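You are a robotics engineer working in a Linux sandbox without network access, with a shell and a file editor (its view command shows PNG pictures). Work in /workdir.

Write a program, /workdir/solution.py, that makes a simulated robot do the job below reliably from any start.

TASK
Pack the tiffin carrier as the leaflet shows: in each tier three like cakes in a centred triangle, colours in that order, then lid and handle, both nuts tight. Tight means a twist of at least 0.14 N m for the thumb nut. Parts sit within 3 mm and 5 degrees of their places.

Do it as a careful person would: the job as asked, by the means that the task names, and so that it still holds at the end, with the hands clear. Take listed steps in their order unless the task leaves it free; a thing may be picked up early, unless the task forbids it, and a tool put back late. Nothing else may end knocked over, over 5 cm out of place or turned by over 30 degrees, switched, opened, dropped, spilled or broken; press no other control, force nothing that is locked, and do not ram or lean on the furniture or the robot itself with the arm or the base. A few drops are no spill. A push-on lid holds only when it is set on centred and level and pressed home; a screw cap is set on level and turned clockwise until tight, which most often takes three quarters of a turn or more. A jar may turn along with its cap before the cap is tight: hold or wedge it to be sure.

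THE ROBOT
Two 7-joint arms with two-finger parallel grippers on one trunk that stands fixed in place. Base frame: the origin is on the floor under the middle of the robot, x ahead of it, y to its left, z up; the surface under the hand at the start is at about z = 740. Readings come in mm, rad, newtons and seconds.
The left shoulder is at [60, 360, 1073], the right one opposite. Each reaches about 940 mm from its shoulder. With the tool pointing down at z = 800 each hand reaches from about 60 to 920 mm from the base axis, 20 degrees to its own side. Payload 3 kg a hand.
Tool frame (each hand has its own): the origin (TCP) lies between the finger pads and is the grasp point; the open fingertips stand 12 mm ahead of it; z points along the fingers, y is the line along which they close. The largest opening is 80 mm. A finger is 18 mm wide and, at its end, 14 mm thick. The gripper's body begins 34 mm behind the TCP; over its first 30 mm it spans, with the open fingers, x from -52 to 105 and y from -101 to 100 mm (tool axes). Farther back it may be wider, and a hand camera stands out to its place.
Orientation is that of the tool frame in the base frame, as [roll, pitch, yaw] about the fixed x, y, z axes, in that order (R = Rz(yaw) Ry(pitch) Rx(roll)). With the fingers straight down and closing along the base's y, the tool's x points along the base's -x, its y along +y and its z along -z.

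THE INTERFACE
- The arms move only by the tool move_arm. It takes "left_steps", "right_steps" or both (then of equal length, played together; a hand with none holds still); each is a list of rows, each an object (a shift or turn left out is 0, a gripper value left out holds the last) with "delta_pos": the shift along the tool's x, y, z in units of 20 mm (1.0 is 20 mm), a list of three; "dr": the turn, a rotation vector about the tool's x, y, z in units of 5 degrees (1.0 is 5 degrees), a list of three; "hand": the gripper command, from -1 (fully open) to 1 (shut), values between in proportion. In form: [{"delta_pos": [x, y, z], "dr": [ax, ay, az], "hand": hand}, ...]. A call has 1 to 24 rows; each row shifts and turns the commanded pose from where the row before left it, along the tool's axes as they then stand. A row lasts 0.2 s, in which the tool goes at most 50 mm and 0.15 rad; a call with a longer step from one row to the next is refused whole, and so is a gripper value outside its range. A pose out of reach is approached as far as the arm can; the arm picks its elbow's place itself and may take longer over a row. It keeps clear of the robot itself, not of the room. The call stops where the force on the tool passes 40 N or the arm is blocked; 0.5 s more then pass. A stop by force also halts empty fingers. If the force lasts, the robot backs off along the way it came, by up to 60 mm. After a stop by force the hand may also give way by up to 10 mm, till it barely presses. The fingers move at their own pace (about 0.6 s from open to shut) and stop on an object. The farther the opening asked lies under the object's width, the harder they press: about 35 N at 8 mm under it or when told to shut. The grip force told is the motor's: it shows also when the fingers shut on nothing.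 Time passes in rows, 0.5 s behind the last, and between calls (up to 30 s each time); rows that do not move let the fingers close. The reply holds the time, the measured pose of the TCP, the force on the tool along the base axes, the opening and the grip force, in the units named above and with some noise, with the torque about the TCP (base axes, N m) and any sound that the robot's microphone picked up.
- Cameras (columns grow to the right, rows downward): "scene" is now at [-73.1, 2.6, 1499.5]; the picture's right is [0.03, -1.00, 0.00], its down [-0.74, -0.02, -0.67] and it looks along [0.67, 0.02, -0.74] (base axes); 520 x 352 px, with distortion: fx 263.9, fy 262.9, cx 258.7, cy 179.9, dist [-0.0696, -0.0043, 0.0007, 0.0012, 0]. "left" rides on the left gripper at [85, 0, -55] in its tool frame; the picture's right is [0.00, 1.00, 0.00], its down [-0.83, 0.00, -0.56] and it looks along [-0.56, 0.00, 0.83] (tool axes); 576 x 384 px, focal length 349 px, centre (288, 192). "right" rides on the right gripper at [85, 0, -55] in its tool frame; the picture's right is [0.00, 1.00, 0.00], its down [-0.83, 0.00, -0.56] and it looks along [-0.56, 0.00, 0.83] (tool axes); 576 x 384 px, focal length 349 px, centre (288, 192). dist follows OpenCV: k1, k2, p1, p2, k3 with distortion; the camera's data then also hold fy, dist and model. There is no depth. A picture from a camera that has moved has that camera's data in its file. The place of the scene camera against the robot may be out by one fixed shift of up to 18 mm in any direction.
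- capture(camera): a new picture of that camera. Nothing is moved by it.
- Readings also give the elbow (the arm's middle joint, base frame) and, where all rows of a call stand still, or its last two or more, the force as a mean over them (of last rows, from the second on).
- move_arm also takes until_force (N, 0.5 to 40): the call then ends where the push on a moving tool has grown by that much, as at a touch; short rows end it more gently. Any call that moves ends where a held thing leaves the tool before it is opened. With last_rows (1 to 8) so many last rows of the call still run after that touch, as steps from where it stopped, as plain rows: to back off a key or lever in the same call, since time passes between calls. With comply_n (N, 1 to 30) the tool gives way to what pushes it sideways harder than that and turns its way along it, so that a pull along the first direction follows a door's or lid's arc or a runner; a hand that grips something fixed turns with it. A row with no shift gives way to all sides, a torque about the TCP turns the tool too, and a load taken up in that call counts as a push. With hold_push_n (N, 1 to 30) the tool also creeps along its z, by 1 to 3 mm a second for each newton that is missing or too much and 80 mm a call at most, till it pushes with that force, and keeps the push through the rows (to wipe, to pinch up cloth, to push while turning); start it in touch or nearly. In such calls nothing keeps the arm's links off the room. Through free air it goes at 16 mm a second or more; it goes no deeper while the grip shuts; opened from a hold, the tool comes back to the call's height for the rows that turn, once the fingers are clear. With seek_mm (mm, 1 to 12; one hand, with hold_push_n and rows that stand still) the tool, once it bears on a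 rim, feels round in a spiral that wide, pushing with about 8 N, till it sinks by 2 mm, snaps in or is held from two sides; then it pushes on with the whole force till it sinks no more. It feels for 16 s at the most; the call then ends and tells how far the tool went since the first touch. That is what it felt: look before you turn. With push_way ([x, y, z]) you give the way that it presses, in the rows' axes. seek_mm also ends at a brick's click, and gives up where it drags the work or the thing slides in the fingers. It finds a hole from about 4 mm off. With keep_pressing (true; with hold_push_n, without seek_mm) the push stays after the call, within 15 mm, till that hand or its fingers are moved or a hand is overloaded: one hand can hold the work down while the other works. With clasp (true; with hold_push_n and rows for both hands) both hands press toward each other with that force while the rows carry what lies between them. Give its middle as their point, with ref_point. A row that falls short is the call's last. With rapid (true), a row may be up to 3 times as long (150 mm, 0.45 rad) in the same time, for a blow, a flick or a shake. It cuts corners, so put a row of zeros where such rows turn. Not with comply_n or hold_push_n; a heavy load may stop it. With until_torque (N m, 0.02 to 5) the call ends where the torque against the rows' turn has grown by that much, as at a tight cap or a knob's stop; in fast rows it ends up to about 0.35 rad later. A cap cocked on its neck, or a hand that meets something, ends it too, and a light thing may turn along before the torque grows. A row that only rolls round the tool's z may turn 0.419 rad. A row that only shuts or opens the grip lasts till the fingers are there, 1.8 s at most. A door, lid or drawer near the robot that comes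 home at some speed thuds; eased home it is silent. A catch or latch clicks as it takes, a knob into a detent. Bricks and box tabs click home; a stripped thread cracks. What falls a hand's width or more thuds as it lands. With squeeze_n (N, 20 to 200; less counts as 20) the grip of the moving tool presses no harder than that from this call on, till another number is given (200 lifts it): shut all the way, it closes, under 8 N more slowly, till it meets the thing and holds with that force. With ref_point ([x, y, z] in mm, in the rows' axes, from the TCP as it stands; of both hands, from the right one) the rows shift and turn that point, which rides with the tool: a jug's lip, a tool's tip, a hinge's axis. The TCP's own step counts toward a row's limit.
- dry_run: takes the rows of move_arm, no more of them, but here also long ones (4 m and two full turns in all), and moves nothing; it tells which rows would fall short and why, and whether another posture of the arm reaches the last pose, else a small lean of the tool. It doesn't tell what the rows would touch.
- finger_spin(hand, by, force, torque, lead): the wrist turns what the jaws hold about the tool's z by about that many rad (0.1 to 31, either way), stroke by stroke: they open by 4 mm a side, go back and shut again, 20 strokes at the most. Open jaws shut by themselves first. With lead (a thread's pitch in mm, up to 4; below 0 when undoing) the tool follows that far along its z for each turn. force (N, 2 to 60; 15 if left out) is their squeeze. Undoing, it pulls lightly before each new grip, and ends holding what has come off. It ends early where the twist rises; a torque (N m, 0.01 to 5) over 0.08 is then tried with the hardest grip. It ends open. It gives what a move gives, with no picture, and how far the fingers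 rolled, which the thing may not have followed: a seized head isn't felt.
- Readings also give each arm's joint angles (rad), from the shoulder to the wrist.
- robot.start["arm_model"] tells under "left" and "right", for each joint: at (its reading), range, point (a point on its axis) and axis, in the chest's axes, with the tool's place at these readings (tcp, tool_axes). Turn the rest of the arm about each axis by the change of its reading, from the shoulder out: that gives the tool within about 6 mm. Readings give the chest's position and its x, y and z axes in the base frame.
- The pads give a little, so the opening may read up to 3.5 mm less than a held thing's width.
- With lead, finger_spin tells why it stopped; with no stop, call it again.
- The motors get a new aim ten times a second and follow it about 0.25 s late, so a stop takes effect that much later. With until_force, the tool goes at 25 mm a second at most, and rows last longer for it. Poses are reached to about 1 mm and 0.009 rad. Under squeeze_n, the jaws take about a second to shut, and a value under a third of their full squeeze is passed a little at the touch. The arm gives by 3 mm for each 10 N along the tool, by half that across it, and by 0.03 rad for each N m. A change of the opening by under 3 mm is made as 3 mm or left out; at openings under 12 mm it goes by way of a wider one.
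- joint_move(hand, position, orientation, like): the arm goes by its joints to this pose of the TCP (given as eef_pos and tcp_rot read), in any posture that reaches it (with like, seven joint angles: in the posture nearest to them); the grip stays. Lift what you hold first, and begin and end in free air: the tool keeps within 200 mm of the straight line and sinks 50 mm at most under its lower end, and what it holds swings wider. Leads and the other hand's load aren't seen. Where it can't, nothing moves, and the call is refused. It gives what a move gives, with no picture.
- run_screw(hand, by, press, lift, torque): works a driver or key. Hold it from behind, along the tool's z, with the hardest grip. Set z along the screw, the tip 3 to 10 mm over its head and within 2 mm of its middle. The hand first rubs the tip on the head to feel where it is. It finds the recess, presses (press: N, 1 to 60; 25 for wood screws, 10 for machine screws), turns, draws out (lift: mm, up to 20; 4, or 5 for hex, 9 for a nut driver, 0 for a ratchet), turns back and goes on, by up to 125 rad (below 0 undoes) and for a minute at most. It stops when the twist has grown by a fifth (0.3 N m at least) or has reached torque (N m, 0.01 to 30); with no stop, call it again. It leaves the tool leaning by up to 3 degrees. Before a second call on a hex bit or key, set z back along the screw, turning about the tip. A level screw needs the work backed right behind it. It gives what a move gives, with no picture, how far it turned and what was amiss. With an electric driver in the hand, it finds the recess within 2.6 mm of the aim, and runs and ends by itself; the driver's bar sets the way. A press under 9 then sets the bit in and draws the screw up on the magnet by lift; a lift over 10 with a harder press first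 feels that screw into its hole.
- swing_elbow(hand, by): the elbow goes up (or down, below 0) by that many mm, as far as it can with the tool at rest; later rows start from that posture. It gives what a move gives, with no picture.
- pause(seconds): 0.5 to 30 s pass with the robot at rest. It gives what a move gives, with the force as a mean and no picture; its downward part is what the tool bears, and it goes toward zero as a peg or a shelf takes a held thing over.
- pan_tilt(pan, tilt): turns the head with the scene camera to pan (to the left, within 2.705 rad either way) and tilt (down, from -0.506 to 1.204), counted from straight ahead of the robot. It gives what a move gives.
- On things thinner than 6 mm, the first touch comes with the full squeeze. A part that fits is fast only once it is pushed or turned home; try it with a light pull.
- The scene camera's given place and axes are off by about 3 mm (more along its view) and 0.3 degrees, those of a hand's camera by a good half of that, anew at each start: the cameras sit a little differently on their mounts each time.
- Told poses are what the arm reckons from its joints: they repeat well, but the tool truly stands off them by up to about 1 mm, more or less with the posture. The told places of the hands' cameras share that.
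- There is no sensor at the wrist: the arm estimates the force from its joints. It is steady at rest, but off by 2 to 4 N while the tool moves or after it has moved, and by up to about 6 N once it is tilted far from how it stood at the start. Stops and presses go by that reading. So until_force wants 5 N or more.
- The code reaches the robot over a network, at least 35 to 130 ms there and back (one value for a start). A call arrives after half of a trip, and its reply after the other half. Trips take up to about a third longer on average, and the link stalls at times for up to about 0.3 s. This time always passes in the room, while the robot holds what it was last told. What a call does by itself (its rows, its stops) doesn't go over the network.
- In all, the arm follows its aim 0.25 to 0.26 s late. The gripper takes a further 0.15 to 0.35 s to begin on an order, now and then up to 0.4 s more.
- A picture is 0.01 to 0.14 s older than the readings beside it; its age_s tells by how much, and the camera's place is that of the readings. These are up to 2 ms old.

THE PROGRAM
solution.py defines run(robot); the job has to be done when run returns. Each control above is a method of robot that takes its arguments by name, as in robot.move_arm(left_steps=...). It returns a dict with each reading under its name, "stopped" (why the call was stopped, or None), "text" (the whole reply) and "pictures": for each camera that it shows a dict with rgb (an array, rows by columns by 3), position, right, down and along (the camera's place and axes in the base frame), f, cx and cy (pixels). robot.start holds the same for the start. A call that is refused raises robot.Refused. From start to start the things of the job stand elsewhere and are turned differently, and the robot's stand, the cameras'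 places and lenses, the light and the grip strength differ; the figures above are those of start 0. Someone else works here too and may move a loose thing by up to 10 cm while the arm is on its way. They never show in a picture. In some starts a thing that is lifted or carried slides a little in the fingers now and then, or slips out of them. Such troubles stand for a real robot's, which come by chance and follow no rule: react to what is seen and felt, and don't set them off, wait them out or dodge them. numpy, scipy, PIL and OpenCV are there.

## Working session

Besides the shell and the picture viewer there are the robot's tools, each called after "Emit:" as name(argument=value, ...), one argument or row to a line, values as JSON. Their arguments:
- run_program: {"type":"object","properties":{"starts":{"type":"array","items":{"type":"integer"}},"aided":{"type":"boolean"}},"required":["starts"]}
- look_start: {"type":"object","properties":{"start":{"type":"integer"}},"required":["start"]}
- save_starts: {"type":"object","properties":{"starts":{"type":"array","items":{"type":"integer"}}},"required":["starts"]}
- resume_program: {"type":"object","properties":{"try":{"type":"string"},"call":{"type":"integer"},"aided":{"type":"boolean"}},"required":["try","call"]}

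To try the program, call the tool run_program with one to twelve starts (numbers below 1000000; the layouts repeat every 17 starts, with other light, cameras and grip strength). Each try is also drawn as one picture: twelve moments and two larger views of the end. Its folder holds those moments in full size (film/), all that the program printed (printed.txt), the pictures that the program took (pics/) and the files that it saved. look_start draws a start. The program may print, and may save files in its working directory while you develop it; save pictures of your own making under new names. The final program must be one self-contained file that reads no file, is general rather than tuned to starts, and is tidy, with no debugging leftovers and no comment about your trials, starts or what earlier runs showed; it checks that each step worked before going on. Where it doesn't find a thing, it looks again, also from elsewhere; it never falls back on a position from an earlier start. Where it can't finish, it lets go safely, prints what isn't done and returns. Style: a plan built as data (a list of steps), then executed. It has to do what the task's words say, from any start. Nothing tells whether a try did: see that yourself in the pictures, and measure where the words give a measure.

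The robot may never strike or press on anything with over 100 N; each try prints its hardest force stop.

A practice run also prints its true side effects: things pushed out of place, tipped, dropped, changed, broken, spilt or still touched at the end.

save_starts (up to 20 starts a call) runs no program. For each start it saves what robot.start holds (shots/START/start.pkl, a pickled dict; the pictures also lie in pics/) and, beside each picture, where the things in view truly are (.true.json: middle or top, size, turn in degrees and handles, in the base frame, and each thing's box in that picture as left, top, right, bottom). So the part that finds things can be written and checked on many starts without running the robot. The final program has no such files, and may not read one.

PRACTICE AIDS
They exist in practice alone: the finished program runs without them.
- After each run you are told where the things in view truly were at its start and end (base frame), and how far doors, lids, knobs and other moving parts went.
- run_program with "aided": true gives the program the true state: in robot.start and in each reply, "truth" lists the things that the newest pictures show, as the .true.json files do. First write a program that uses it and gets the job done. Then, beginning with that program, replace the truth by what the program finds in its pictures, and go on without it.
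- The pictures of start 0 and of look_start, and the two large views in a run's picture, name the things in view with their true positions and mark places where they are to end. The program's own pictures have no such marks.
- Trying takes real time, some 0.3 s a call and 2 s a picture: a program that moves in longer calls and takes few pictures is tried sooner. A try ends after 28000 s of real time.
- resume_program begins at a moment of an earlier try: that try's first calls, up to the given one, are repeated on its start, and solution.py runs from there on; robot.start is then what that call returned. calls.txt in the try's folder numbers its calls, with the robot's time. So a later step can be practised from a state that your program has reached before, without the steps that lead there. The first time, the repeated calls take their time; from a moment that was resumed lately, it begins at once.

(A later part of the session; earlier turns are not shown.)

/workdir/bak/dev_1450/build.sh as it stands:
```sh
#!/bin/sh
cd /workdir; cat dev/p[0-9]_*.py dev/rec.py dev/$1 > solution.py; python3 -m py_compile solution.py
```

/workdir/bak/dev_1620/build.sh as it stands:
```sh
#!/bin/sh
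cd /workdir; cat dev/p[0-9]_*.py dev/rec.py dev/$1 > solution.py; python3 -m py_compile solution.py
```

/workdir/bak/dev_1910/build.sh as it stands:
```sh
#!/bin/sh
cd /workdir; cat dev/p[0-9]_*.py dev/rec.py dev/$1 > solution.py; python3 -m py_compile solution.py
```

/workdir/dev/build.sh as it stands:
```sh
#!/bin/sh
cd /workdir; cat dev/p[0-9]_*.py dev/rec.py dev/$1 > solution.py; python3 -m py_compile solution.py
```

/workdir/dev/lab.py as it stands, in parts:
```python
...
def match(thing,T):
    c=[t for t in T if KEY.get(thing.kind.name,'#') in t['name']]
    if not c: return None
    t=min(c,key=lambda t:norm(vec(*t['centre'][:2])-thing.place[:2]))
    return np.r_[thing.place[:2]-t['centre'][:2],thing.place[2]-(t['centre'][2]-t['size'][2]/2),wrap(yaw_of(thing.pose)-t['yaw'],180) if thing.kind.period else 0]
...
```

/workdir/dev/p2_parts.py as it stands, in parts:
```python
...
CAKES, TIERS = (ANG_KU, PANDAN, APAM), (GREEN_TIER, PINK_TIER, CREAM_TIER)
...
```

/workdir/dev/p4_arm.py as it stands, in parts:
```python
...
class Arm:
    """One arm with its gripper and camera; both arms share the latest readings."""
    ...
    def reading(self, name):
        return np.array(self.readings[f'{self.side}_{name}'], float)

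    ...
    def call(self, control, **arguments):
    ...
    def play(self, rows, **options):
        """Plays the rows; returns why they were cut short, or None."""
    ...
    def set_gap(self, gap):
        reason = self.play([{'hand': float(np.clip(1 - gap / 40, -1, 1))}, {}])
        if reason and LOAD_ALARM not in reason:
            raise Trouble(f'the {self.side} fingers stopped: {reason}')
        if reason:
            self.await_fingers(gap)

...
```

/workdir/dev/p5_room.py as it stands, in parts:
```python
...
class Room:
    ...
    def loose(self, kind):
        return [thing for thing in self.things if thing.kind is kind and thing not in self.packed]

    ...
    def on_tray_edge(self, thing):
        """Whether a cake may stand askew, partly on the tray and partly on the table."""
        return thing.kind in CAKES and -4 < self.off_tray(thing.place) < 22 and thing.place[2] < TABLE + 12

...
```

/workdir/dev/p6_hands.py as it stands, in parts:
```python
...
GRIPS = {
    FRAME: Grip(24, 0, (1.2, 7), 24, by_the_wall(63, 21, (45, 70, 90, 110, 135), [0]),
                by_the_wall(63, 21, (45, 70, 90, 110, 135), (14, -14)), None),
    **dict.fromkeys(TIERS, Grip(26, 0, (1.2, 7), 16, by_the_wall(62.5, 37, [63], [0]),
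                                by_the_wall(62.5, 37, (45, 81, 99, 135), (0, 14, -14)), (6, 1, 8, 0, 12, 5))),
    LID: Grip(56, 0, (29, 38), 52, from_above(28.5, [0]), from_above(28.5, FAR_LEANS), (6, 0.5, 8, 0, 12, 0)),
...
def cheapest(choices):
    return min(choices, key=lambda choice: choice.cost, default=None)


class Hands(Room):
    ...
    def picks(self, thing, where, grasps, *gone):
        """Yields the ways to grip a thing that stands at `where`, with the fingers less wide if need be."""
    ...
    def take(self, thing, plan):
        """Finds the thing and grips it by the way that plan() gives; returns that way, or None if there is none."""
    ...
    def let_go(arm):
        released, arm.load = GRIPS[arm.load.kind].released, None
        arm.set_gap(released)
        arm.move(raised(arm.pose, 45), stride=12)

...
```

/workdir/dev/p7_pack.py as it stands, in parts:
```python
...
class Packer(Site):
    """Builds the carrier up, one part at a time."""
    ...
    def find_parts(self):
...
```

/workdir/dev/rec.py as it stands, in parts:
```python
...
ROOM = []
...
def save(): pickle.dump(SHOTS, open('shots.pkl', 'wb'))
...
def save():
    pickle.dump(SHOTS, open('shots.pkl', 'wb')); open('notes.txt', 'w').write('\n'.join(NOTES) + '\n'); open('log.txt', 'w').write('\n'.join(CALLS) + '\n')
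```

```bash
cd /workdir; python3 - <<'E'
import re,glob,collections
import numpy as np
R=collections.defaultdict(list)
for f in sorted(glob.glob('runs/0[3-5]*/log.txt')):
    L=open(f).read().split('\n'); last={}
    for i,l in enumerate(L):
        m=re.match(r'\[\S+\] ([\d.]+) (\w) (\w+) n(\d+) (\[[\d., ]+\])?.*gap ([-\d.]+) grip ([-\d.]+) ?(.*)',l)
        if not m: continue
        t=float(m[1]); s=m[2]
        if m[5] and s in last:
            tgt=eval(m[5])
            if len(tgt)==1 and 31<tgt[0]<35: R[f[5:-8]].append((s,round(last[s][0]),tgt[0],float(m[6]),float(m[7]),'left the' in m[8],round(t-last[s][1],1)))
        last[s]=(float(m[6]),t)
for k,v in R.items():
    print(k,len(v),' '.join('%s%d>%d:%.1f/%.0f%s'%(s,a,b,g,F,'!' if al else '') for s,a,b,g,F,al,dt in v if al or F>4))
E
ls runs | head -80 | tr '\n' ' '; head -50 dev/e8.py
```

```text
030_start3 5 
030_start4 6 l35>32:27.8/15! r35>32:31.1/5! r35>32:27.8/15! r35>32:32.4/2! r35>32:32.1/3! r35>32:27.5/14!
032_start3 12 l36>32:32.6/2!
041_start3 1 
044_start19 19 r36>32:28.5/12! r35>32:32.3/2!
044_start22 17 
044_start29 13 r36>32:32.6/4! r35>32:32.6/2!
045_start20 1 l35>32:32.7/2!
045_start21 11 l35>32:32.8/0! r36>32:32.8/0! r35>32:32.2/2! r35>32:32.6/3! l35>32:27.2/15! l35>32:31.7/3! l36>32:32.8/1!
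045_start41 14 r35>32:27.4/13! r35>32:27.9/14! r35>32:27.4/14! r35>32:32.3/3! r35>32:32.3/3! r35>32:32.5/4! r35>32:28.0/15! r36>32:27.6/13! r35>32:31.1/6! r35>32:27.7/14! r35>32:31.4/3! r35>32:27.3/12!
045_start46 11 r36>32:32.9/0! r35>32:33.1/2! r35>32:28.7/12! r35>32:28.3/12! r35>32:28.3/12! r35>32:28.3/12! l35>32:28.3/12! r35>32:32.7/1! l35>32:28.3/12! l35>32:27.7/11!
051_start12 2 
051_start3 4 
052_start20 1 
052_start21 11 
052_start26 5 
052_start46 3 
055_start23 14 r52>34:34.0/1! l52>34:34.0/1! r52>34:34.0/1! r52>34:34.0/2! l52>34:34.0/1!
055_start25 13 
055_start34 13 l40>34:34.0/2!
055_start35 10 l52>34:34.0/2!
055_start36 11 r52>34:34.0/1!
055_start37 3 
055_start39 14 
055_start58 14 r52>34:29.1/10! r43>33:28.3/11! r52>34:29.4/10! r52>34:33.4/2! r52>34:29.1/10! r52>34:33.4/2! r52>34:29.1/10!
058_start37 2 
058_start38 1 
058_start54 2 
059_start27 14 r52>34:27.5/13! l52>34:34.1/1! l52>34:34.4/0! r52>34:32.8/2! r52>34:33.9/1! r52>34:33.6/2! r52>34:33.9/1! r52>34:32.6/3! r52>34:33.9/1! r52>34:33.4/1! r52>34:33.3/2!
059_start28 11 l52>34:33.8/2!
059_start30 11 l52>34:33.9/2!
059_start31 12 l52>34:34.0/2!
059_start32 20 r52>34:34.0/1! r52>34:33.4/2! l52>34:28.1/14! r52>34:33.4/2! r52>34:33.4/2! r52>34:27.9/12! r52>34:33.1/2! r52>34:33.1/3! r52>34:32.4/3! r52>34:28.6/16! r43>33:31.8/3! r52>34:34.0/2! l52>34:33.4/3! l52>34:33.1/2!
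059_start33 15 r52>34:33.2/2! r52>34:33.5/2! r52>34:33.8/2! r43>33:32.2/2! r52>34:28.8/10! r52>34:33.0/2! r52>34:28.8/11! r52>34:33.5/2! l52>34:33.2/2! r52>34:33.8/1!
059_start55 16 r52>34:34.0/1!
059_start71 2 
002_start1 003_start0 004_start16 005_start16 006_start12 007_start12 008_start0 009_start0 009_start1 009_start2 009_start3 009_start4 009_start5 009_start6 009_start7 009_start8 010_start10 010_start11 010_start12 010_start13 010_start14 010_start15 010_start16 010_start9 011_start0 012_start0 013_start0 014_start0 015_start0 016_start0 017_start0 018_start0 019_start0 020_start0 020_start17 021_start0 022_start0 023_start0 023_start17 024_start17 024_start18 025_start0 026_start0 027_start17 027_start18 028_start0 028_start1 029_start0 029_start1 030_start3 030_start4 031_start3 032_start3 032_start4 033_start3 034_start3 035_start3 036_start3 037_start3 038_start3 039_start3 040_start3 041_start3 042_start3 043_start3 044_start19 044_start22 044_start24 044_start29 045_start20 045_start21 045_start41 045_start46 046_start41 047_start41 048_start41 049_start41 050_start41 051_start12 051_start3 

def run(robot):
    H = Packer(robot); ROOM.append(H)
    H.find_parts()
    def s(arm): return '%.1f/%.1f' % (arm.gap, arm.reading('grip_force'))
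    def series(arm, gap):
        thing = CUR[0]; tool = arm.pose; out = []
        for g in (36.5, 36, 35.5, 35, 34.5, 34, 33.5):
            arm.set_gap(g + 5)
            why = arm.play([{'hand': 1 - g / 40, 'delta_pos': [0, 0, 0.01 * (-1) ** k]} for k in range(10)])
            a = '%.1f: %s%s' % (g, s(arm), '!' + why.split()[3] if why else '')
            arm.call('pause', seconds=0.5); a += ',' + s(arm)
            why = arm.play(arm.rows(raised(tool, 8), 4)); a += ' up ' + s(arm) + ('!' if why else '')
            if g < 36:
                T = [t for t in robot.capture(camera=arm.side)['truth'] if 'cake' in t['name']]
                t = min(T, key=lambda t: norm(vec(*t['centre']) - arm.place))
                a += ' z%.0f' % (t['centre'][2] - thing.place[2])
            arm.move(tool, 4)
            out.append(a)
        print(arm.side[0], thing.kind.name, 'z %.1f' % (tool[2, 3] - thing.place[2]), ' | '.join(out))
    Arm.pinch = series
    H.check_grip = lambda arm: None
    CUR = [None]
    try:
        for kind in CAKES:
            done = 0
            for thing in H.loose(kind):
                CUR[0] = thing
                plan = lambda: cheapest(H.picks(thing, thing.pose, GRIPS[kind].fine[:1]))
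                if done < 2 and plan() and not H.on_tray_edge(thing):
                    way = H.take(thing, plan)
                    if way: H.let_go(way.arm); done += 1
    finally:
        save()
```

```bash
cd /workdir; ls runs | tail -n +81 | tr '\n' ' '; for r in 046 047 048 049 050 053 054; do for d in runs/${r}_*; do echo "== $d"; tail -n 32 $d/solution.py | grep -v "^$" | sed -n '/def run/,$p' | head -0; head -c 2200 $d/printed.txt; done; done
```

```text
052_start20 052_start21 052_start26 052_start46 053_start0 054_start0 054_start1 054_start2 055_start23 055_start25 055_start34 055_start35 055_start36 055_start37 055_start39 055_start58 056_start35 057_start36 058_start37 058_start38 058_start54 058_start63 059_start27 059_start28 059_start30 059_start31 059_start32 059_start33 059_start55 059_start71 == runs/046_start41
['every row is in reach', 'pictures', 'stopped', 'text']
Traceback (most recent call last):
  File "solution.py", line 15, in run
    r = fast(); out.append(s(r))
                           ~^^^
  File "solution.py", line 3, in s
    def s(r): return '%.2f:%.1f/%.1f%s' % (r['time'] - t0, r['right_finger_gap'], r['right_grip_force'], '!' if r.get('stopped') else '')
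                                           ~^^^^^^^^
KeyError: 'time'
== runs/047_start41
35.2 0.00:35.1/0.5 1.10:27.4/12.6! 2.80:28.3/15.8
35.2 0.00:35.6/0.0 1.30:32.8/1.0 3.10:32.8/1.0
35.2 0.00:34.9/0.1 1.20:32.2/1.1 2.90:32.2/1.5
None 0.00:44.2/0.0 1.40:31.4/1.6 3.10:31.4/2.1
None 0.00:44.4/0.1 1.10:32.8/1.0 3.00:32.8/1.2
None 0.00:43.8/0.1 1.80:31.4/1.8 3.70:31.4/2.6
38 0.00:38.4/0.0 1.20:32.8/1.5! 3.00:32.8/1.2
38 0.00:37.7/0.1 1.10:33.0/0.7 2.90:33.0/1.4
38 0.00:38.1/0.0 1.40:31.6/2.8 3.10:31.4/1.8
== runs/048_start41
44 44.0 0.0
24 25.8 9.7
44 43.7 0.0
== runs/049_start41
(52, 34) 28.1/11.5!,34.2/0.4  32.5/1.4,32.5/1.9  32.5/2.4,32.5/1.5  33.9/0.7,33.9/0.7  34.2/1.2,34.2/1.2  32.3/1.8,32.5/2.1  32.5/1.5,32.5/2.0
(52, 33) 32.9/1.3!,33.0/1.1  32.3/2.0!,32.2/1.6  32.3/1.7!,32.3/2.0  32.3/2.2!,32.3/2.1  32.3/2.0!,32.3/1.5  32.3/1.9,32.3/2.0  32.3/1.7!,32.3/2.2
(41, 34) 32.5/2.0,32.5/2.1  32.5/1.7,32.5/1.5  32.5/2.0,32.5/2.0  32.6/1.7,32.5/1.8  32.6/2.3,32.5/1.4  32.6/2.4,32.5/2.4  33.9/0.8,33.9/1.6
(41, 33) 33.3/1.4,33.3/1.2  32.3/1.6!,32.3/1.9  32.3/1.9!,32.3/1.9  32.3/1.5!,32.3/1.6  33.2/0.3,27.4/12.3  31.5/2.3,31.5/2.0  32.9/0.8!,32.9/0.8
(41, 38, 34) 34.2/0.7,34.2/1.0  34.2/0.5,34.2/0.2  34.2/0.1,34.2/0.2  34.2/0.0,34.2/0.2  34.2/0.1,34.2/0.1  34.2/0.1,34.2/0.1  34.2/0.1,34.2/0.0
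(41, 37, 33.5) 33.6/1.2,33.6/0.9  33.2/0.0,33.5/1.2  33.2/0.0,33.6/1.3  33.5/0.1,33.7/0.9  33.3/0.1,33.6/0.6  27.9/11.4,33.6/1.0  33.5/0.0,33.7/0.8
(41, 36.2, 33) 33.2/1.0,33.2/0.5  31.6/1.9,31.6/1.6  32.9/0.9,33.0/1.2  31.6/3.2,31.5/2.1  32.8/0.9,32.8/1.0  33.2/0.8,33.2/0.8  31.6/1.7,31.6/2.3
(41, 35.2, 32.8) 33.0/1.2,33.0/0.8  32.3/1.7!,32.3/0.8  32.8/1.4!,32.8/0.5  32.2/1.4!,32.2/1.6  32.6/1.0!,32.6/1.6  32.9/1.6,32.9/1.0  32.3/1.4!,32.3/1.3
== runs/050_start41
moving 1.9:33.5/1.8,33.5/1.8  1.3:32.8/2.4!,32.8/1.6  1.5:33.5/2.0!,33.5/1.9  1.2:32.9/2.4!,32.9/2.6  1.7:33.5/1.1!,33.5/1.6  1.4:32.9/2.5!,32.9/2.3  1.6:33.5/1.5!,33.5/1.8  1.4:32.8/2.1!,32.8/2.3
ramp 2.5:33.0/1.9!,33.0/1.9  2.0:33.5/1.4,33.5/1.5  1.9:33.3/1.1,33.3/1.1  2.2:33.0/1.9!,33.0/2.5  2.2:33.0/1.7!,33.0/2.2  2.1:33.0/1.7!,33.0/1.8  1.8:33.2/1.9!,33.2/1.7  2.0:33.0/2.2!,33.0/1.9
ramp moving 2.1:33.0/1.4!,33.0/1.9  2.0:32.8/2.2!,32.8/2.6  2.2:33.0/2.1!,33.0/1.7  2.1:33.0/2.5!,33.0/2.2  2.6:33.0/1.9!,33.0/2.3  2.0:32.3/2.7!,32.3/2.2  2.2:32.8/2.7!,32.8/2.2  2.0:33.0/2.1!,33.0/2.9
squeeze 1.4:32.3/2.8!,32.3/2.8  1.3:27.9/12.8!,33.7/1.3  1.3:34.6/0.1,34.6/0.1  1.3:31.9/2.1,31.8/2.4  1.3:34.9/0.1,34.9/0.1  1.1:34.9/0.0,34.9/0.1  1.1:34.9/0.0,34.9/0.1  1.1:34.9/0.0,34.9/0.1
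squeeze52 1.6:33.3/1.5,33.3/1.2  1.6:34.4/0.0,34.4/0.1  1.8:34.4/0.0,34.4/0.2  1.7:34.4/0.0,34.4/0.1  1.6:34.4/0.1,34.4/0.0  1.6:34.6/0.1,34.6/0.1  2.0:31.8/1.9,31.8/1.9  1.8:33.0/0.9,33.0/0.7
air 1.2:33.0/0.1,33.0/0.0  1.2:33.0/0.1,33.0/0.0  1.2:33.0/0.2,33.0/0.0  1.2:33.0/0.1,33.0/0.1  1.1:33.0/0.1,33.0/0.0  1.3:33.0/0.1,33.0/0.1  1.3:33.0/0.0,33.0/0.0  1.1:33.0/0.0,33.0/0.1
air small 1.4:33.0/0.0,33.0/0.0  1.0:33.0/0.0,33.0/0.1  1.0:33.0/0.0,33.0/0.1  1.0:33.0/0.0,33.0/0.0  0.9:33.0/0.1,33.0/0.0  1.4:33.0/0.0,33.0/0.0  1.4:33.0/0.0,33.0/0.0  0.9:33.0/0.0,33.0/0.1
air 38 1.1:34.2/0.1,34.2/0.0  1.2:34.2/0.0,34.2/0.1  1.4:34.2/0.1,34.2/0.1  1.4:34.2/0.1,34.2/0.1  1.4:34.2/0.1,34.2/0.0  1.5:34.2/0.0,34.2/0.0  1.4:34.2/0.0,34.2/0.1  1.3:34.2/0.0,34.2/0.0
== runs/053_start0
pure 0.5 40.1,40.1(2.8s) -> 40.1,40.1(1.0s) 40.1,40.1(1.1s)
pure 1 40.1,40.1(2.9s) -> 40.1,40.1(1.0s) 40.1,40.1(1.1s)
pure 1.3 40.1,40.1(2.8s) -> 40.1,40.1(1.1s) 40.1,40.1(1.1s)
pure 1.7 40.1,40.1(2.8s) -> 40.1,40.1(1.0s) 40.1,40.1(1.1s)
pure 2 40.1,40.1(3.2s) -> 37.1,37.1(1.6s) 37.1,37.1(1.1s)
pure 2.5 40.1,40.1(2.8s) -> 37.1,37.1(1.5s) 37.1,37.1(1.1s)
pure 2.9 40.1,40.1(2.9s) -> 37.1,37.1(1.5s) 37.1,37.1(1.1s)
pure 3.3 40.1,40.1(3.0s) -> 37.1,37.1(1.5s) 37.1,37.1(1.1s)
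pure 4 40.1,40.1(2.9s) -> 36.0,36.0(1.0s) 36.0,36.0(1.1s)
pure -1 40.1,40.1(2.6s) -> 40.1,40.1(1.1s) 40.1,40.1(1.1s)
pure -2 40.1,40.1(2.8s) -> 42.8,42.8(1.5s) 42.8,42.8(1.1s)
moving 0.5 40.1,40.1(2.8s) -> 40.1,40.1(1.0s) 40.1,40.1(1.2s)
moving 1 40.1,40.1(2.6s) -> 40.1,40.1(1.0s) 40.1,40.1(1.1s)
moving 1.3 40.1,40.1(2.9s) -> 40.1,40.1(1.0s) 40.1,40.1(1.1s)
moving 1.7 40.1,40.1(2.6s) -> 40.1,40.1(1.0s) 40.1,40.1(1.1s)
moving 2 40.1,40.1(2.7s) -> 37.1,37.1(1.5s) 37.1,37.1(1.1s)
moving 2.5 40.1,40.1(2.8s) -> 37.1,37.1(1.6s) 37.1,37.1(1.1s)
moving 2.9 40.1,40.1(2.6s) -> 37.1,37.1(1.6s) 37.1,37.1(1.0s)
moving 3.3 40.1,40.1(2.9s) -> 37.1,37.1(1.0s) 37.1,37.1(1.1s)
moving 4 40.1,40.1(2.8s) -> 36.0,36.0(1.6s) 36.0,36.0(1.1s)
moving -1 40.1,40.1(2.8s) -> 40.1,40.1(1.0s) 40.1,40.1(1.1s)
moving -2 40.1,40.1(3.1s) -> 42.8,42.8(1.5s) 42.8,42.8(1.1s)
ramp 0 0.25 4 39.0 40.1,40.1(2.8s) -> 40.1,40.1(1.5s) 40.1,40.1(1.1s)
ramp 0 0.25 8 38.0 40.1,40.1(2.8s) -> 37.1,37.1(2.7s) 37.1,37.1(1.1s)
ramp 0 0.25 14 36.5 40.1,40.1(2.7s) -> 37.1,37.1(3.4s) 37.1,37.1(1.1s)
ramp 0 0.25 20 35.0 40.1,40.1(2.6s) -> 34.0,34.0(5.1s) 34.0,34.0(1.1s)
ramp 0 0.5 4 38.0 40.1,40.1(2.9s) -> 37.1,37.1(1.9s) 37.1,37.1(1.2s)
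ramp 0 0.5 9 35.5 40.1,40.1(2.8s) -> 37.1,37.1(2.4s) 37.1,37.1(1.1s)
ramp 0 1 2 38 40.1,40.1(2.9s) -> 37.1,37.1(1.5s) 37.1,37.1(1.2s)
ramp 0 1 4 36 40.1,40.1(2.8s) -> 36.0,37.1(1.4s) 36.0,37.1(1.2s)
ramp 0 1 5 35 40.1,40.1(3.0s) -> 34.0,36.0(2.1s) 34.0,36.0(1.1s)
ramp 1 0.25 4 39.0 40.1,40.1(3.3s) -> 40.1,40.1(1.4s) 40.1,40.1(1.1s)
ramp 1 0.25 8 38.0 40.1,40.1(2.8s) -> 37.1,37.1(2.8s) 37.1,37.1(1.1s)
ramp 1 0.25 14 36.5 40.1,40.1(2.8s) -> 37.1,37.1(3.4s) 37.1,37.1(1.1s)
ramp 1 0.25 20 35.0 40.1,40.1(2.9s) -> 34.0,34.0== runs/054_start0
r red cake z 19.1 36.5: 36.0/1.0,36.0/0.7 up 36.0/0.7 | 36.0: 36.0/0.6,36.0/0.7 up 36.0/0.6 | 35.5: 34.0/1.7,34.0/2.3 up 34.0/2.1 z19 | 35.0: 35.4/0.6,35.4/0.7 up 35.4/0.6 z19 | 34.5: 34.7/1.7,34.7/1.7 up 34.7/1.7 z18 | 34.0: 34.3/2.0,34.3/1.8 up 34.3/1.8 z19 | 33.5: 34.0/1.8,34.0/2.5 up 34.0/2.9 z18
l red cake z 18.6 36.5: 36.0/0.0,36.0/0.1 up 36.0/0.1 | 36.0: 36.0/0.0,36.0/0.1 up 36.0/0.2 | 35.5: 36.0/0.0,36.0/0.1 up 36.0/0.0 z11 | 35.0: 35.4/0.5,35.4/0.1 up 35.4/0.8 z19 | 34.5: 34.3/0.7!3,34.3/0.7 up 34.3/0.4 z19 | 34.0: 34.3/0.9,34.3/0.6 up 34.3/1.2 z19 | 33.5: 33.7/0.9,33.7/1.2 up 33.7/1.1 z19
r green cake z 21.4 36.5: 37.1/0.1,37.1/0.1 up 37.1/0.1 | 36.0: 36.0/0.3,36.0/1.0 up 36.0/0.4 | 35.5: 35.4/0.9,35.4/1.0 up 35.4/0.7 z20 | 35.0: 35.4/0.1,35.4/1.2 up 35.4/1.4 z20 | 34.5: 34.7/1.0,34.7/1.0 up 34.7/1.4 z20 | 34.0: 34.0/1.5!4,34.0/1.5 up 34.0/1.9 z19 | 33.5: 33.7/2.6!5,33.7/1.8 up 33.7/1.8 z19
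r green cake z 22.0 36.5: 36.7/0.1,36.7/0.4 up 36.7/0.2 | 36.0: 35.7/0.2,35.7/0.3 up 35.7/0.4 | 35.5: 35.7/0.2,35.7/0.5 up 35.7/0.3 z20 | 35.0: 35.0/0.4,35.0/1.1 up 35.0/1.1 z20 | 34.5: 34.3/1.5!4,34.3/1.3 up 34.3/1.1 z19 | 34.0: 33.3/2.5!2,33.3/2.1 up 33.3/3.1 z19 | 33.5: 33.7/1.6,33.7/2.1 up 33.7/1.8 z19
r yellow cake z 21.8 36.5: 36.7/0.1,36.7/0.1 up 36.7/0.2 | 36.0: 35.7/0.1,35.7/0.1 up 35.7/0.1 | 35.5: 35.7/0.1,35.7/0.1 up 35.7/0.0 z11 | 35.0: 34.7/0.1,34.7/0.1 up 34.7/0.0 z11 | 34.5: 34.7/0.0,34.7/0.0 up 34.7/0.0 z11 | 34.0: 33.7/0.1,33.7/0.1 up 33.7/0.0 z11 | 33.5: 33.7/0.0,33.7/0.1 up 33.7/0.1 z11
r yellow cake z 22.6 36.5: 36.7/0.0,36.7/0.0 up 36.7/0.1 | 36.0: 36.0/0.2,36.0/0.1 up 36.0/0.5 | 35.5: 36.0/0.3,36.0/0.2 up 36.0/0.1 z13 | 35.0: 35.0/0.2,35.0/0.2 up 35.0/0.1 z21 | 34.5: 34.3/1.2,34.3/1.3 up 34.3/1.0 z21 | 34.0: 32.6/2.9,32.6/2.1 up 32.6/2.4 z21 | 33.5: 32.3/2.9!4,32.6/2.3 up 32.6/2.8 z21
== runs/054_start1
r red cake z 18.8 36.5: 36.3/0.1,36.3/0.0 up 36.3/0.2 | 36.0: 36.3/0.0,36.3/0.1 up 36.3/0.0 | 35.5: 35.6/0.4,35.6/1.1 up 35.6/0.6 z18 | 35.0: 35.0/2.1,35.6/0.2 up 35.0/0.0 z11 | 34.5: 34.6/0.6,34.6/1.1 up 34.6/0.6 z18 | 34.0: 34.0/0.7!5,34.0/1.2 up 34.0/0.7 z19 | 33.5: 33.7/1.8!7,33.7/1.4 up 33.7/0.8 z19
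r red cake z 18.0 36.5: 37.0/0.4,37.0/0.3 up 37.0/0.6 | 36.0: 36.0/0.3,36.0/1.3 up 36.0/0.4 | 35.5: 35.3/1.0,35.3/1.1 up 35.3/0.9 z19 | 35.0: 35.3/0.6,35.3/1.5 up 35.3/1.1 z19 | 34.5: 35.0/1.4,35.0/1.0 up 35.0/1.4 z18 | 34.0: 34.6/1.2,34.6/1.9 up 34.6/1.3 z19 | 33.5: 34.3/1.2,34.3/1.7 up 34.3/1.3 z19
r green cake z 22.1 36.5: 36.3/0.1,36.3/0.1 up 36.3/0.3 | 36.0: 34.3/1.7,34.3/1.7 up 34.3/1.3 | 35.5: 35.6/0.4,35.6/1.0 up 35.6/0.9 z19 | 35.0: 35.0/0.8,35.0/1.4 up 35.0/0.9 z19 | 34.5: 34.6/1.0,34.6/1.3 up 34.6/1.4 z19 | 34.0: 34.3/1.5,34.3/1.1 up 34.3/1.3 z19 | 33.5: 34.0/1.4,34.0/1.3 up 34.0/2.2 z19
r green cake z 22.3 36.5: 36.3/0.7,36.3/0.0 up 36.3/0.1 | 36.0: 34.3/1.3,34.3/1.3 up 34.3/1.9 | 35.5: 35.6/1.1,35.6/0.9 up 35.6/1.3 z19 | 35.0: 35.0/0.8,35.0/0.9 up 35.0/0.8 z20 | 34.5: 34.6/1.5,34.6/1.6 up 34.6/1.4 z19 | 34.0: 34.3/1.4,34.3/1.5 up 34.3/1.6 z19 | 33.5: 34.0/1.4,34.0/2.0 up 34.0/2.2 z19
l yellow cake z 22.1 36.5: 36.3/0.5,36.3/0.2 up 36.3/1.0 | 36.0: 34.3/1.5,34.3/1.7 up 34.3/1.3 | 35.5: 35.6/1.0,35.6/0.2 up 35.6/0.7 z20 | 35.0: 35.0/1.3!5,35.0/1.1 up 35.0/1.3 z20 | 34.5: 34.6/0.7!8,34.6/0.9 up 34.6/1.3 z20 | 34.0: 34.3/1.5,34.3/1.5 up 34.3/1.0 z20 | 33.5: 34.0/1.7,34.0/1.4 up 34.0/1.5 z21
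r yellow cake z 21.5 36.5: 36.3/0.1,36.3/0.8 up 36.3/0.5 | 36.0: 36.3/0.5,36.3/0.6 up 36.3/0.7 | 35.5: 35.6/0.9,35.6/0.7 up 35.6/0.5 z21 | 35.0: 35.3/0.8,35.3/0.0 up 35.3/0.7 z20 | 34.5: 34.6/0.9,34.6/0.9 up 34.6/1.1 z21 | 34.0: 34.3/0.7,34.3/0.8 up 34.3/0.9 z22 | 33.5: 33.7/1.2,33.7/1.6 up 33.7/1.2 z23
== runs/054_start2
r red cake z 19.4 36.5: 36.0/0.3,36.0/0.5 up 36.0/0.1 | 36.0: 36.2/0.6,36.2/0.3 up 36.2/0.6 | 35.5: 35.5/0.6,35.5/0.8 up 35.5/0.7 z17 | 35.0: 33.5/2.1,33.5/2.2 up 33.5/1.7 z18 | 34.5: 32.0/3.1!4,35.0/0.9 up 34.5/1.4! z14 | 34.0: 33.5/1.3!2,33.5/1.6 up 33.5/1.7 z19 | 33.5: 34.0/1.8,34.0/1.2 up 34.0/2.2 z19
r red cake z 18.5 36.5: 37.0/0.1,37.0/0.0 up 37.0/0.1 | 36.0: 36.0/0.8,36.0/0.4 up 36.0/0.3 | 35.5: 35.2/0.8!3,35.2/0.0 up 35.2/1.3 z18 | 35.0: 34.0/2.1!2,34.0/2.3 up 34.0/2.3 z18 | 34.5: 33.8/2.3!3,34.0/1.5 up 34.0/2.1 z18 | 34.0: 34.2/1.0,34.2/1.3 up 34.2/1.5 z19 | 33.5: 33.8/2.1,33.8/2.0 up 33.8/2.7 z19
r green cake z 21.9 36.5: 36.8/0.1,36.8/0.1 up 36.8/0.1 | 36.0: 36.0/0.5,36.0/0.5 up 36.0/0.0 | 35.5: 33.8/1.4,33.8/1.8 up 33.8/2.3 z18 | 35.0: 35.0/1.4!3,35.0/0.8 up 35.0/0.9 z19 | 34.5: 34.2/1.0!3,34.2/1.4 up 34.2/1.5 z19 | 34.0: 33.5/1.6!2,33.5/2.1 up 33.5/2.2 z19 | 33.5: 34.0/1.6,34.0/2.0 up 34.0/1.8 z18
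r green cake z 22.2 36.5: 37.0/0.0,37.0/0.1 up 37.0/0.0 | 36.0: 36.0/0.2,36.0/0.6 up 36.0/0.2 | 35.5: 36.5/0.2,36.5/0.1 up 36.5/0.0 z11 | 35.0: 36.2/0.0,36.2/0.1 up 36.2/0.0 z11 | 34.5: 34.5/0.5,34.5/0.8 up 34.5/1.0 z19 | 34.0: 32.8/2.2,32.8/2.5 up 32.8/2.0 z18 | 33.5: 32.8/2.1!2,32.8/2.4 up 32.8/2.2 z19
r yellow cake z 21.7 36.5: 36.8/0.1,36.8/0.2 up 36.8/0.1 | 36.0: 35.8/0.1,35.8/0.1 up 35.8/0.3 | 35.5: 36.0/0.2,36.0/0.1 up 36.0/0.6 z21 | 35.0: 35.0/0.3,35.0/0.4 up 35.0/0.2 z21 | 34.5: 34.2/1.2!4,34.2/1.4 up 34.2/1.0 z21 | 34.0: 33.8/0.0!4,33.8/0.2 up 33.8/0.3 z20 | 33.5: 34.8/0.1,34.8/0.0 up 34.8/0.2 z13
r yellow cake z 22.0 36.5: 36.8/0.1,36.8/0.1 up 36.8/0.1 | 36.0: 35.8/0.9,35.8/0.2 up 35.8/0.8 | 35.5: 36.5/0.1,36.5/0.0 up 36.5/0.0 z13 | 35.0: 34.8/0.3,34.8/0.4 up 34.8/0.8 z22 | 34.5: 33.0/1.5,33.0/2.5 up 33.0/1.8 z22 | 34.0: 34.2/1.0,34.2/1.0 up 34.2/0.7 z22 | 33.5: 33.5/1.4!5,33.5/1.1 up 33.5/1.5 z21
```

```bash
cd /workdir; cat > dev/e9.py <<'E'

def run(robot):
    H = Packer(robot); ROOM.append(H)
    H.find_parts()
    OUT = []
    def series(arm, gap):
        thing = CUR[0]
        for rep in range(3):
            for g in (36, 35.3, 34.6, 34):
                arm.set_gap(52)
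                why = arm.play([{'hand': 1 - g / 40, 'delta_pos': [0, 0, 0.01 * (-1) ** rep]}])
                t0, first = arm.readings['time'], (arm.gap, float(arm.reading('grip_force')))
                pics = [robot.capture(camera=arm.side)['pictures'][arm.side]['rgb'][::, ::].mean(2).astype(np.uint8) for _ in range(7)]
                arm.call('pause', seconds=0.6)
                OUT.append((arm.side, thing.kind.name, g, why, first, pics, (arm.gap, float(arm.reading('grip_force'))), arm.readings['time'] - t0))
    Arm.pinch = series
    H.check_grip = lambda arm: None
    CUR = [None]
    try:
        for kind in CAKES:
            done = 0
            for thing in H.loose(kind):
                CUR[0] = thing
                plan = lambda: cheapest(H.picks(thing, thing.pose, GRIPS[kind].fine[:1]))
                if done < 1 and plan() and not H.on_tray_edge(thing):
                    way = H.take(thing, plan)
                    if way: H.let_go(way.arm); done += 1
    finally:
        save(); pickle.dump(OUT, open('out.pkl', 'wb'))
E
sh dev/build.sh e9.py
```

```text
(no output)
```

Emit:
run_program(
  starts=[32,27,33,58],
  aided=true,
)

```text
start 32: the program ran to its end; ended at 264 s after 416 calls; force stops 0; side effects: none; picture: runs/060_start32/film.png
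truly, at the start (base frame, mm): tiffin frame middle [740.0, 0.0, 830.0], turned -90.0 degrees; tiffin tier middle [823.0, 195.0, 763.0], turned 165.0 degrees; ang ku cake middle [860.0, -105.0, 751.0], turned 153.0 degrees; ang ku cake middle [544.0, -36.0, 751.0], turned -144.0 degrees; ang ku cake middle [529.0, -129.0, 751.0], turned -88.0 degrees; tiffin tier middle [838.0, -274.0, 763.0], turned -98.0 degrees; pandan cup cake middle [772.0, -140.0, 751.0], turned 100.0 degrees; pandan cup cake middle [590.0, -449.0, 756.0], turned -21.0 degrees; pandan cup cake middle [708.0, -458.0, 754.0], turned -119.0 degrees; tiffin tier middle [713.0, 437.0, 763.0], turned -42.0 degrees; apam cake middle [661.0, -163.0, 759.0], turned -55.0 degrees; apam cake middle [518.0, -194.0, 753.0], turned 67.0 degrees; apam cake middle [657.0, -282.0, 759.0], turned 88.0 degrees; tiffin lid middle [604.0, 230.0, 755.0], turned -91.0 degrees; tiffin handle middle [624.0, 51.0, 762.0], turned -77.0 degrees; thumb nut middle [874.0, 340.0, 747.0], turned -157.0 degrees
truly, at the end (base frame, mm): tiffin frame middle [740.0, 0.0, 830.0], turned -90.0 degrees; tiffin tier middle [823.0, 195.0, 763.0], turned 165.0 degrees; ang ku cake middle [860.0, -105.0, 751.0], turned 153.0 degrees; ang ku cake middle [544.0, -35.0, 751.0], turned -144.0 degrees; ang ku cake middle [529.0, -129.0, 751.0], turned -88.0 degrees; tiffin tier middle [838.0, -274.0, 763.0], turned -98.0 degrees; pandan cup cake middle [772.0, -140.0, 751.0], turned 100.0 degrees; pandan cup cake middle [590.0, -449.0, 756.0], turned -21.0 degrees; pandan cup cake middle [708.0, -459.0, 754.0], turned -119.0 degrees; tiffin tier middle [713.0, 437.0, 763.0], turned -42.0 degrees; apam cake middle [661.0, -163.0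, 759.0], turned -55.0 degrees; apam cake middle [518.0, -194.0, 753.0], turned 67.0 degrees; apam cake middle [658.0, -281.0, 759.0], turned 88.0 degrees; tiffin lid middle [604.0, 230.0, 755.0], turned -91.0 degrees; tiffin handle middle [624.0, 51.0, 762.0], turned -77.0 degrees; thumb nut middle [874.0, 340.0, 747.0], turned -157.0 degrees

start 27: the program ran to its end; ended at 254 s after 412 calls; force stops 0; side effects: none; picture: runs/060_start27/film.png
truly, at the start (base frame, mm): tiffin frame middle [690.0, 0.0, 830.0], turned -90.0 degrees; tiffin tier middle [732.0, 205.0, 763.0], turned -79.0 degrees; ang ku cake middle [488.0, 74.0, 751.0], turned 17.0 degrees; ang ku cake middle [483.0, -264.0, 755.0], turned 113.0 degrees; ang ku cake middle [711.0, -441.0, 751.0], turned 69.0 degrees; tiffin tier middle [853.0, -197.0, 763.0], turned 11.0 degrees; pandan cup cake middle [508.0, -1.0, 751.0], turned 67.0 degrees; pandan cup cake middle [556.0, -468.0, 751.0], turned 6.0 degrees; pandan cup cake middle [536.0, -358.0, 757.0], turned 92.0 degrees; tiffin tier middle [617.0, 417.0, 763.0], turned 172.0 degrees; apam cake middle [604.0, -130.0, 759.0], turned -117.0 degrees; apam cake middle [585.0, -231.0, 759.0], turned 79.0 degrees; apam cake middle [491.0, -100.0, 753.0], turned 76.0 degrees; tiffin lid middle [537.0, 181.0, 755.0], turned -87.0 degrees; tiffin handle middle [582.0, 7.0, 762.0], turned -81.0 degrees; thumb nut middle [836.0, 373.0, 747.0], turned 163.0 degrees
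truly, at the end (base frame, mm): tiffin frame middle [690.0, 0.0, 830.0], turned -90.0 degrees; tiffin tier middle [732.0, 205.0, 763.0], turned -79.0 degrees; ang ku cake middle [486.0, 73.0, 751.0], turned 17.0 degrees; ang ku cake middle [483.0, -264.0, 755.0], turned 113.0 degrees; ang ku cake middle [711.0, -441.0, 751.0], turned 69.0 degrees; tiffin tier middle [853.0, -197.0, 763.0], turned 11.0 degrees; pandan cup cake middle [508.0, -1.0, 751.0], turned 67.0 degrees; pandan cup cake middle [556.0, -468.0, 751.0], turned 6.0 degrees; pandan cup cake middle [537.0, -359.0, 757.0], turned 91.0 degrees; tiffin tier middle [617.0, 417.0, 763.0], turned 172.0 degrees; apam cake middle [604.0, -130.0, 759.0], turned -117.0 degrees; apam cake middle [586.0, -231.0, 759.0], turned 79.0 degrees; apam cake middle [491.0, -100.0, 753.0], turned 76.0 degrees; tiffin lid middle [537.0, 181.0, 755.0], turned -87.0 degrees; tiffin handle middle [582.0, 7.0, 762.0], turned -81.0 degrees; thumb nut middle [836.0, 373.0, 747.0], turned 163.0 degrees

start 33: the program ran to its end; ended at 264 s after 411 calls; force stops 0; side effects: none; picture: runs/060_start33/film.png
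truly, at the start (base frame, mm): tiffin frame middle [602.0, 39.0, 830.0], turned -86.0 degrees; tiffin tier middle [655.0, 278.0, 763.0], turned -113.0 degrees; ang ku cake middle [737.0, -30.0, 751.0], turned -54.0 degrees; ang ku cake middle [518.0, -226.0, 757.0], turned 19.0 degrees; ang ku cake middle [545.0, -499.0, 751.0], turned -48.0 degrees; tiffin tier middle [685.0, -176.0, 763.0], turned 104.0 degrees; pandan cup cake middle [537.0, -290.0, 757.0], turned 164.0 degrees; pandan cup cake middle [612.0, -407.0, 751.0], turned 73.0 degrees; pandan cup cake middle [474.0, -79.0, 757.0], turned 119.0 degrees; tiffin tier middle [435.0, 445.0, 763.0], turned 15.0 degrees; apam cake middle [398.0, -397.0, 757.0], turned 41.0 degrees; apam cake middle [376.0, -63.0, 753.0], turned -58.0 degrees; apam cake middle [656.0, -332.0, 753.0], turned 41.0 degrees; tiffin lid middle [474.0, 246.0, 755.0], turned -88.0 degrees; tiffin handle middle [445.0, 67.0, 762.0], turned 50.0 degrees; thumb nut middle [813.0, 286.0, 747.0], turned -99.0 degrees
truly, at the end (base frame, mm): tiffin frame middle [602.0, 39.0, 830.0], turned -86.0 degrees; tiffin tier middle [655.0, 278.0, 763.0], turned -113.0 degrees; ang ku cake middle [737.0, -30.0, 751.0], turned -54.0 degrees; ang ku cake middle [517.0, -225.0, 757.0], turned 21.0 degrees; ang ku cake middle [545.0, -499.0, 751.0], turned -48.0 degrees; tiffin tier middle [685.0, -176.0, 763.0], turned 104.0 degrees; pandan cup cake middle [537.0, -290.0, 757.0], turned 164.0 degrees; pandan cup cake middle [611.0, -406.0, 751.0], turned 75.0 degrees; pandan cup cake middle [474.0, -79.0, 757.0], turned 119.0 degrees; tiffin tier middle [435.0, 445.0, 763.0], turned 15.0 degrees; apam cake middle [398.0, -397.0, 757.0], turned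 41.0 degrees; apam cake middle [376.0, -63.0, 753.0], turned -58.0 degrees; apam cake middle [655.0, -332.0, 753.0], turned 40.0 degrees; tiffin lid middle [474.0, 246.0, 755.0], turned -88.0 degrees; tiffin handle middle [445.0, 67.0, 762.0], turned 50.0 degrees; thumb nut middle [813.0, 286.0, 747.0], turned -99.0 degrees

start 58: the program ran to its end; ended at 259 s after 417 calls; force stops 0; side effects: none; picture: runs/060_start58/film.png
truly, at the start (base frame, mm): tiffin frame middle [708.0, 15.0, 830.0], turned -5.0 degrees; tiffin tier middle [683.0, 197.0, 763.0], turned -177.0 degrees; ang ku cake middle [529.0, -157.0, 757.0], turned 79.0 degrees; ang ku cake middle [723.0, -342.0, 751.0], turned 35.0 degrees; ang ku cake middle [417.0, -227.0, 751.0], turned 75.0 degrees; tiffin tier middle [755.0, -192.0, 763.0], turned 175.0 degrees; pandan cup cake middle [431.0, -337.0, 751.0], turned -153.0 degrees; pandan cup cake middle [443.0, -40.0, 751.0], turned -3.0 degrees; pandan cup cake middle [496.0, -307.0, 757.0], turned -69.0 degrees; tiffin tier middle [569.0, 528.0, 763.0], turned -27.0 degrees; apam cake middle [582.0, -262.0, 759.0], turned -163.0 degrees; apam cake middle [676.0, -418.0, 753.0], turned 179.0 degrees; apam cake middle [498.0, -399.0, 759.0], turned -59.0 degrees; tiffin lid middle [482.0, 315.0, 755.0], turned -171.0 degrees; tiffin handle middle [491.0, 104.0, 762.0], turned 92.0 degrees; thumb nut middle [784.0, 300.0, 747.0], turned 82.0 degrees
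truly, at the end (base frame, mm): tiffin frame middle [708.0, 15.0, 830.0], turned -5.0 degrees; tiffin tier middle [683.0, 197.0, 763.0], turned -177.0 degrees; ang ku cake middle [500.0, -206.0, 757.0], turned 84.0 degrees; ang ku cake middle [417.0, -227.0, 751.0], turned 75.0 degrees; tiffin tier middle [755.0, -192.0, 763.0], turned 175.0 degrees; pandan cup cake middle [431.0, -337.0, 751.0], turned -153.0 degrees; pandan cup cake middle [443.0, -40.0, 751.0], turned -3.0 degrees; pandan cup cake middle [496.0, -307.0, 757.0], turned -69.0 degrees; tiffin tier middle [569.0, 528.0, 763.0], turned -27.0 degrees; apam cake middle [582.0, -262.0, 759.0], turned -165.0 degrees; apam cake middle [498.0, -399.0, 759.0], turned -59.0 degrees; tiffin lid middle [482.0, 315.0, 755.0], turned -171.0 degrees; tiffin handle middle [491.0, 104.0, 762.0], turned 92.0 degrees; thumb nut middle [784.0, 300.0, 747.0], turned 82.0 degrees; thumb nut middle [658.0, -344.0, 747.0], turned -3.0 degrees; kuih board middle [525.0, -235.0, 743.0], turned -90.0 degrees
```

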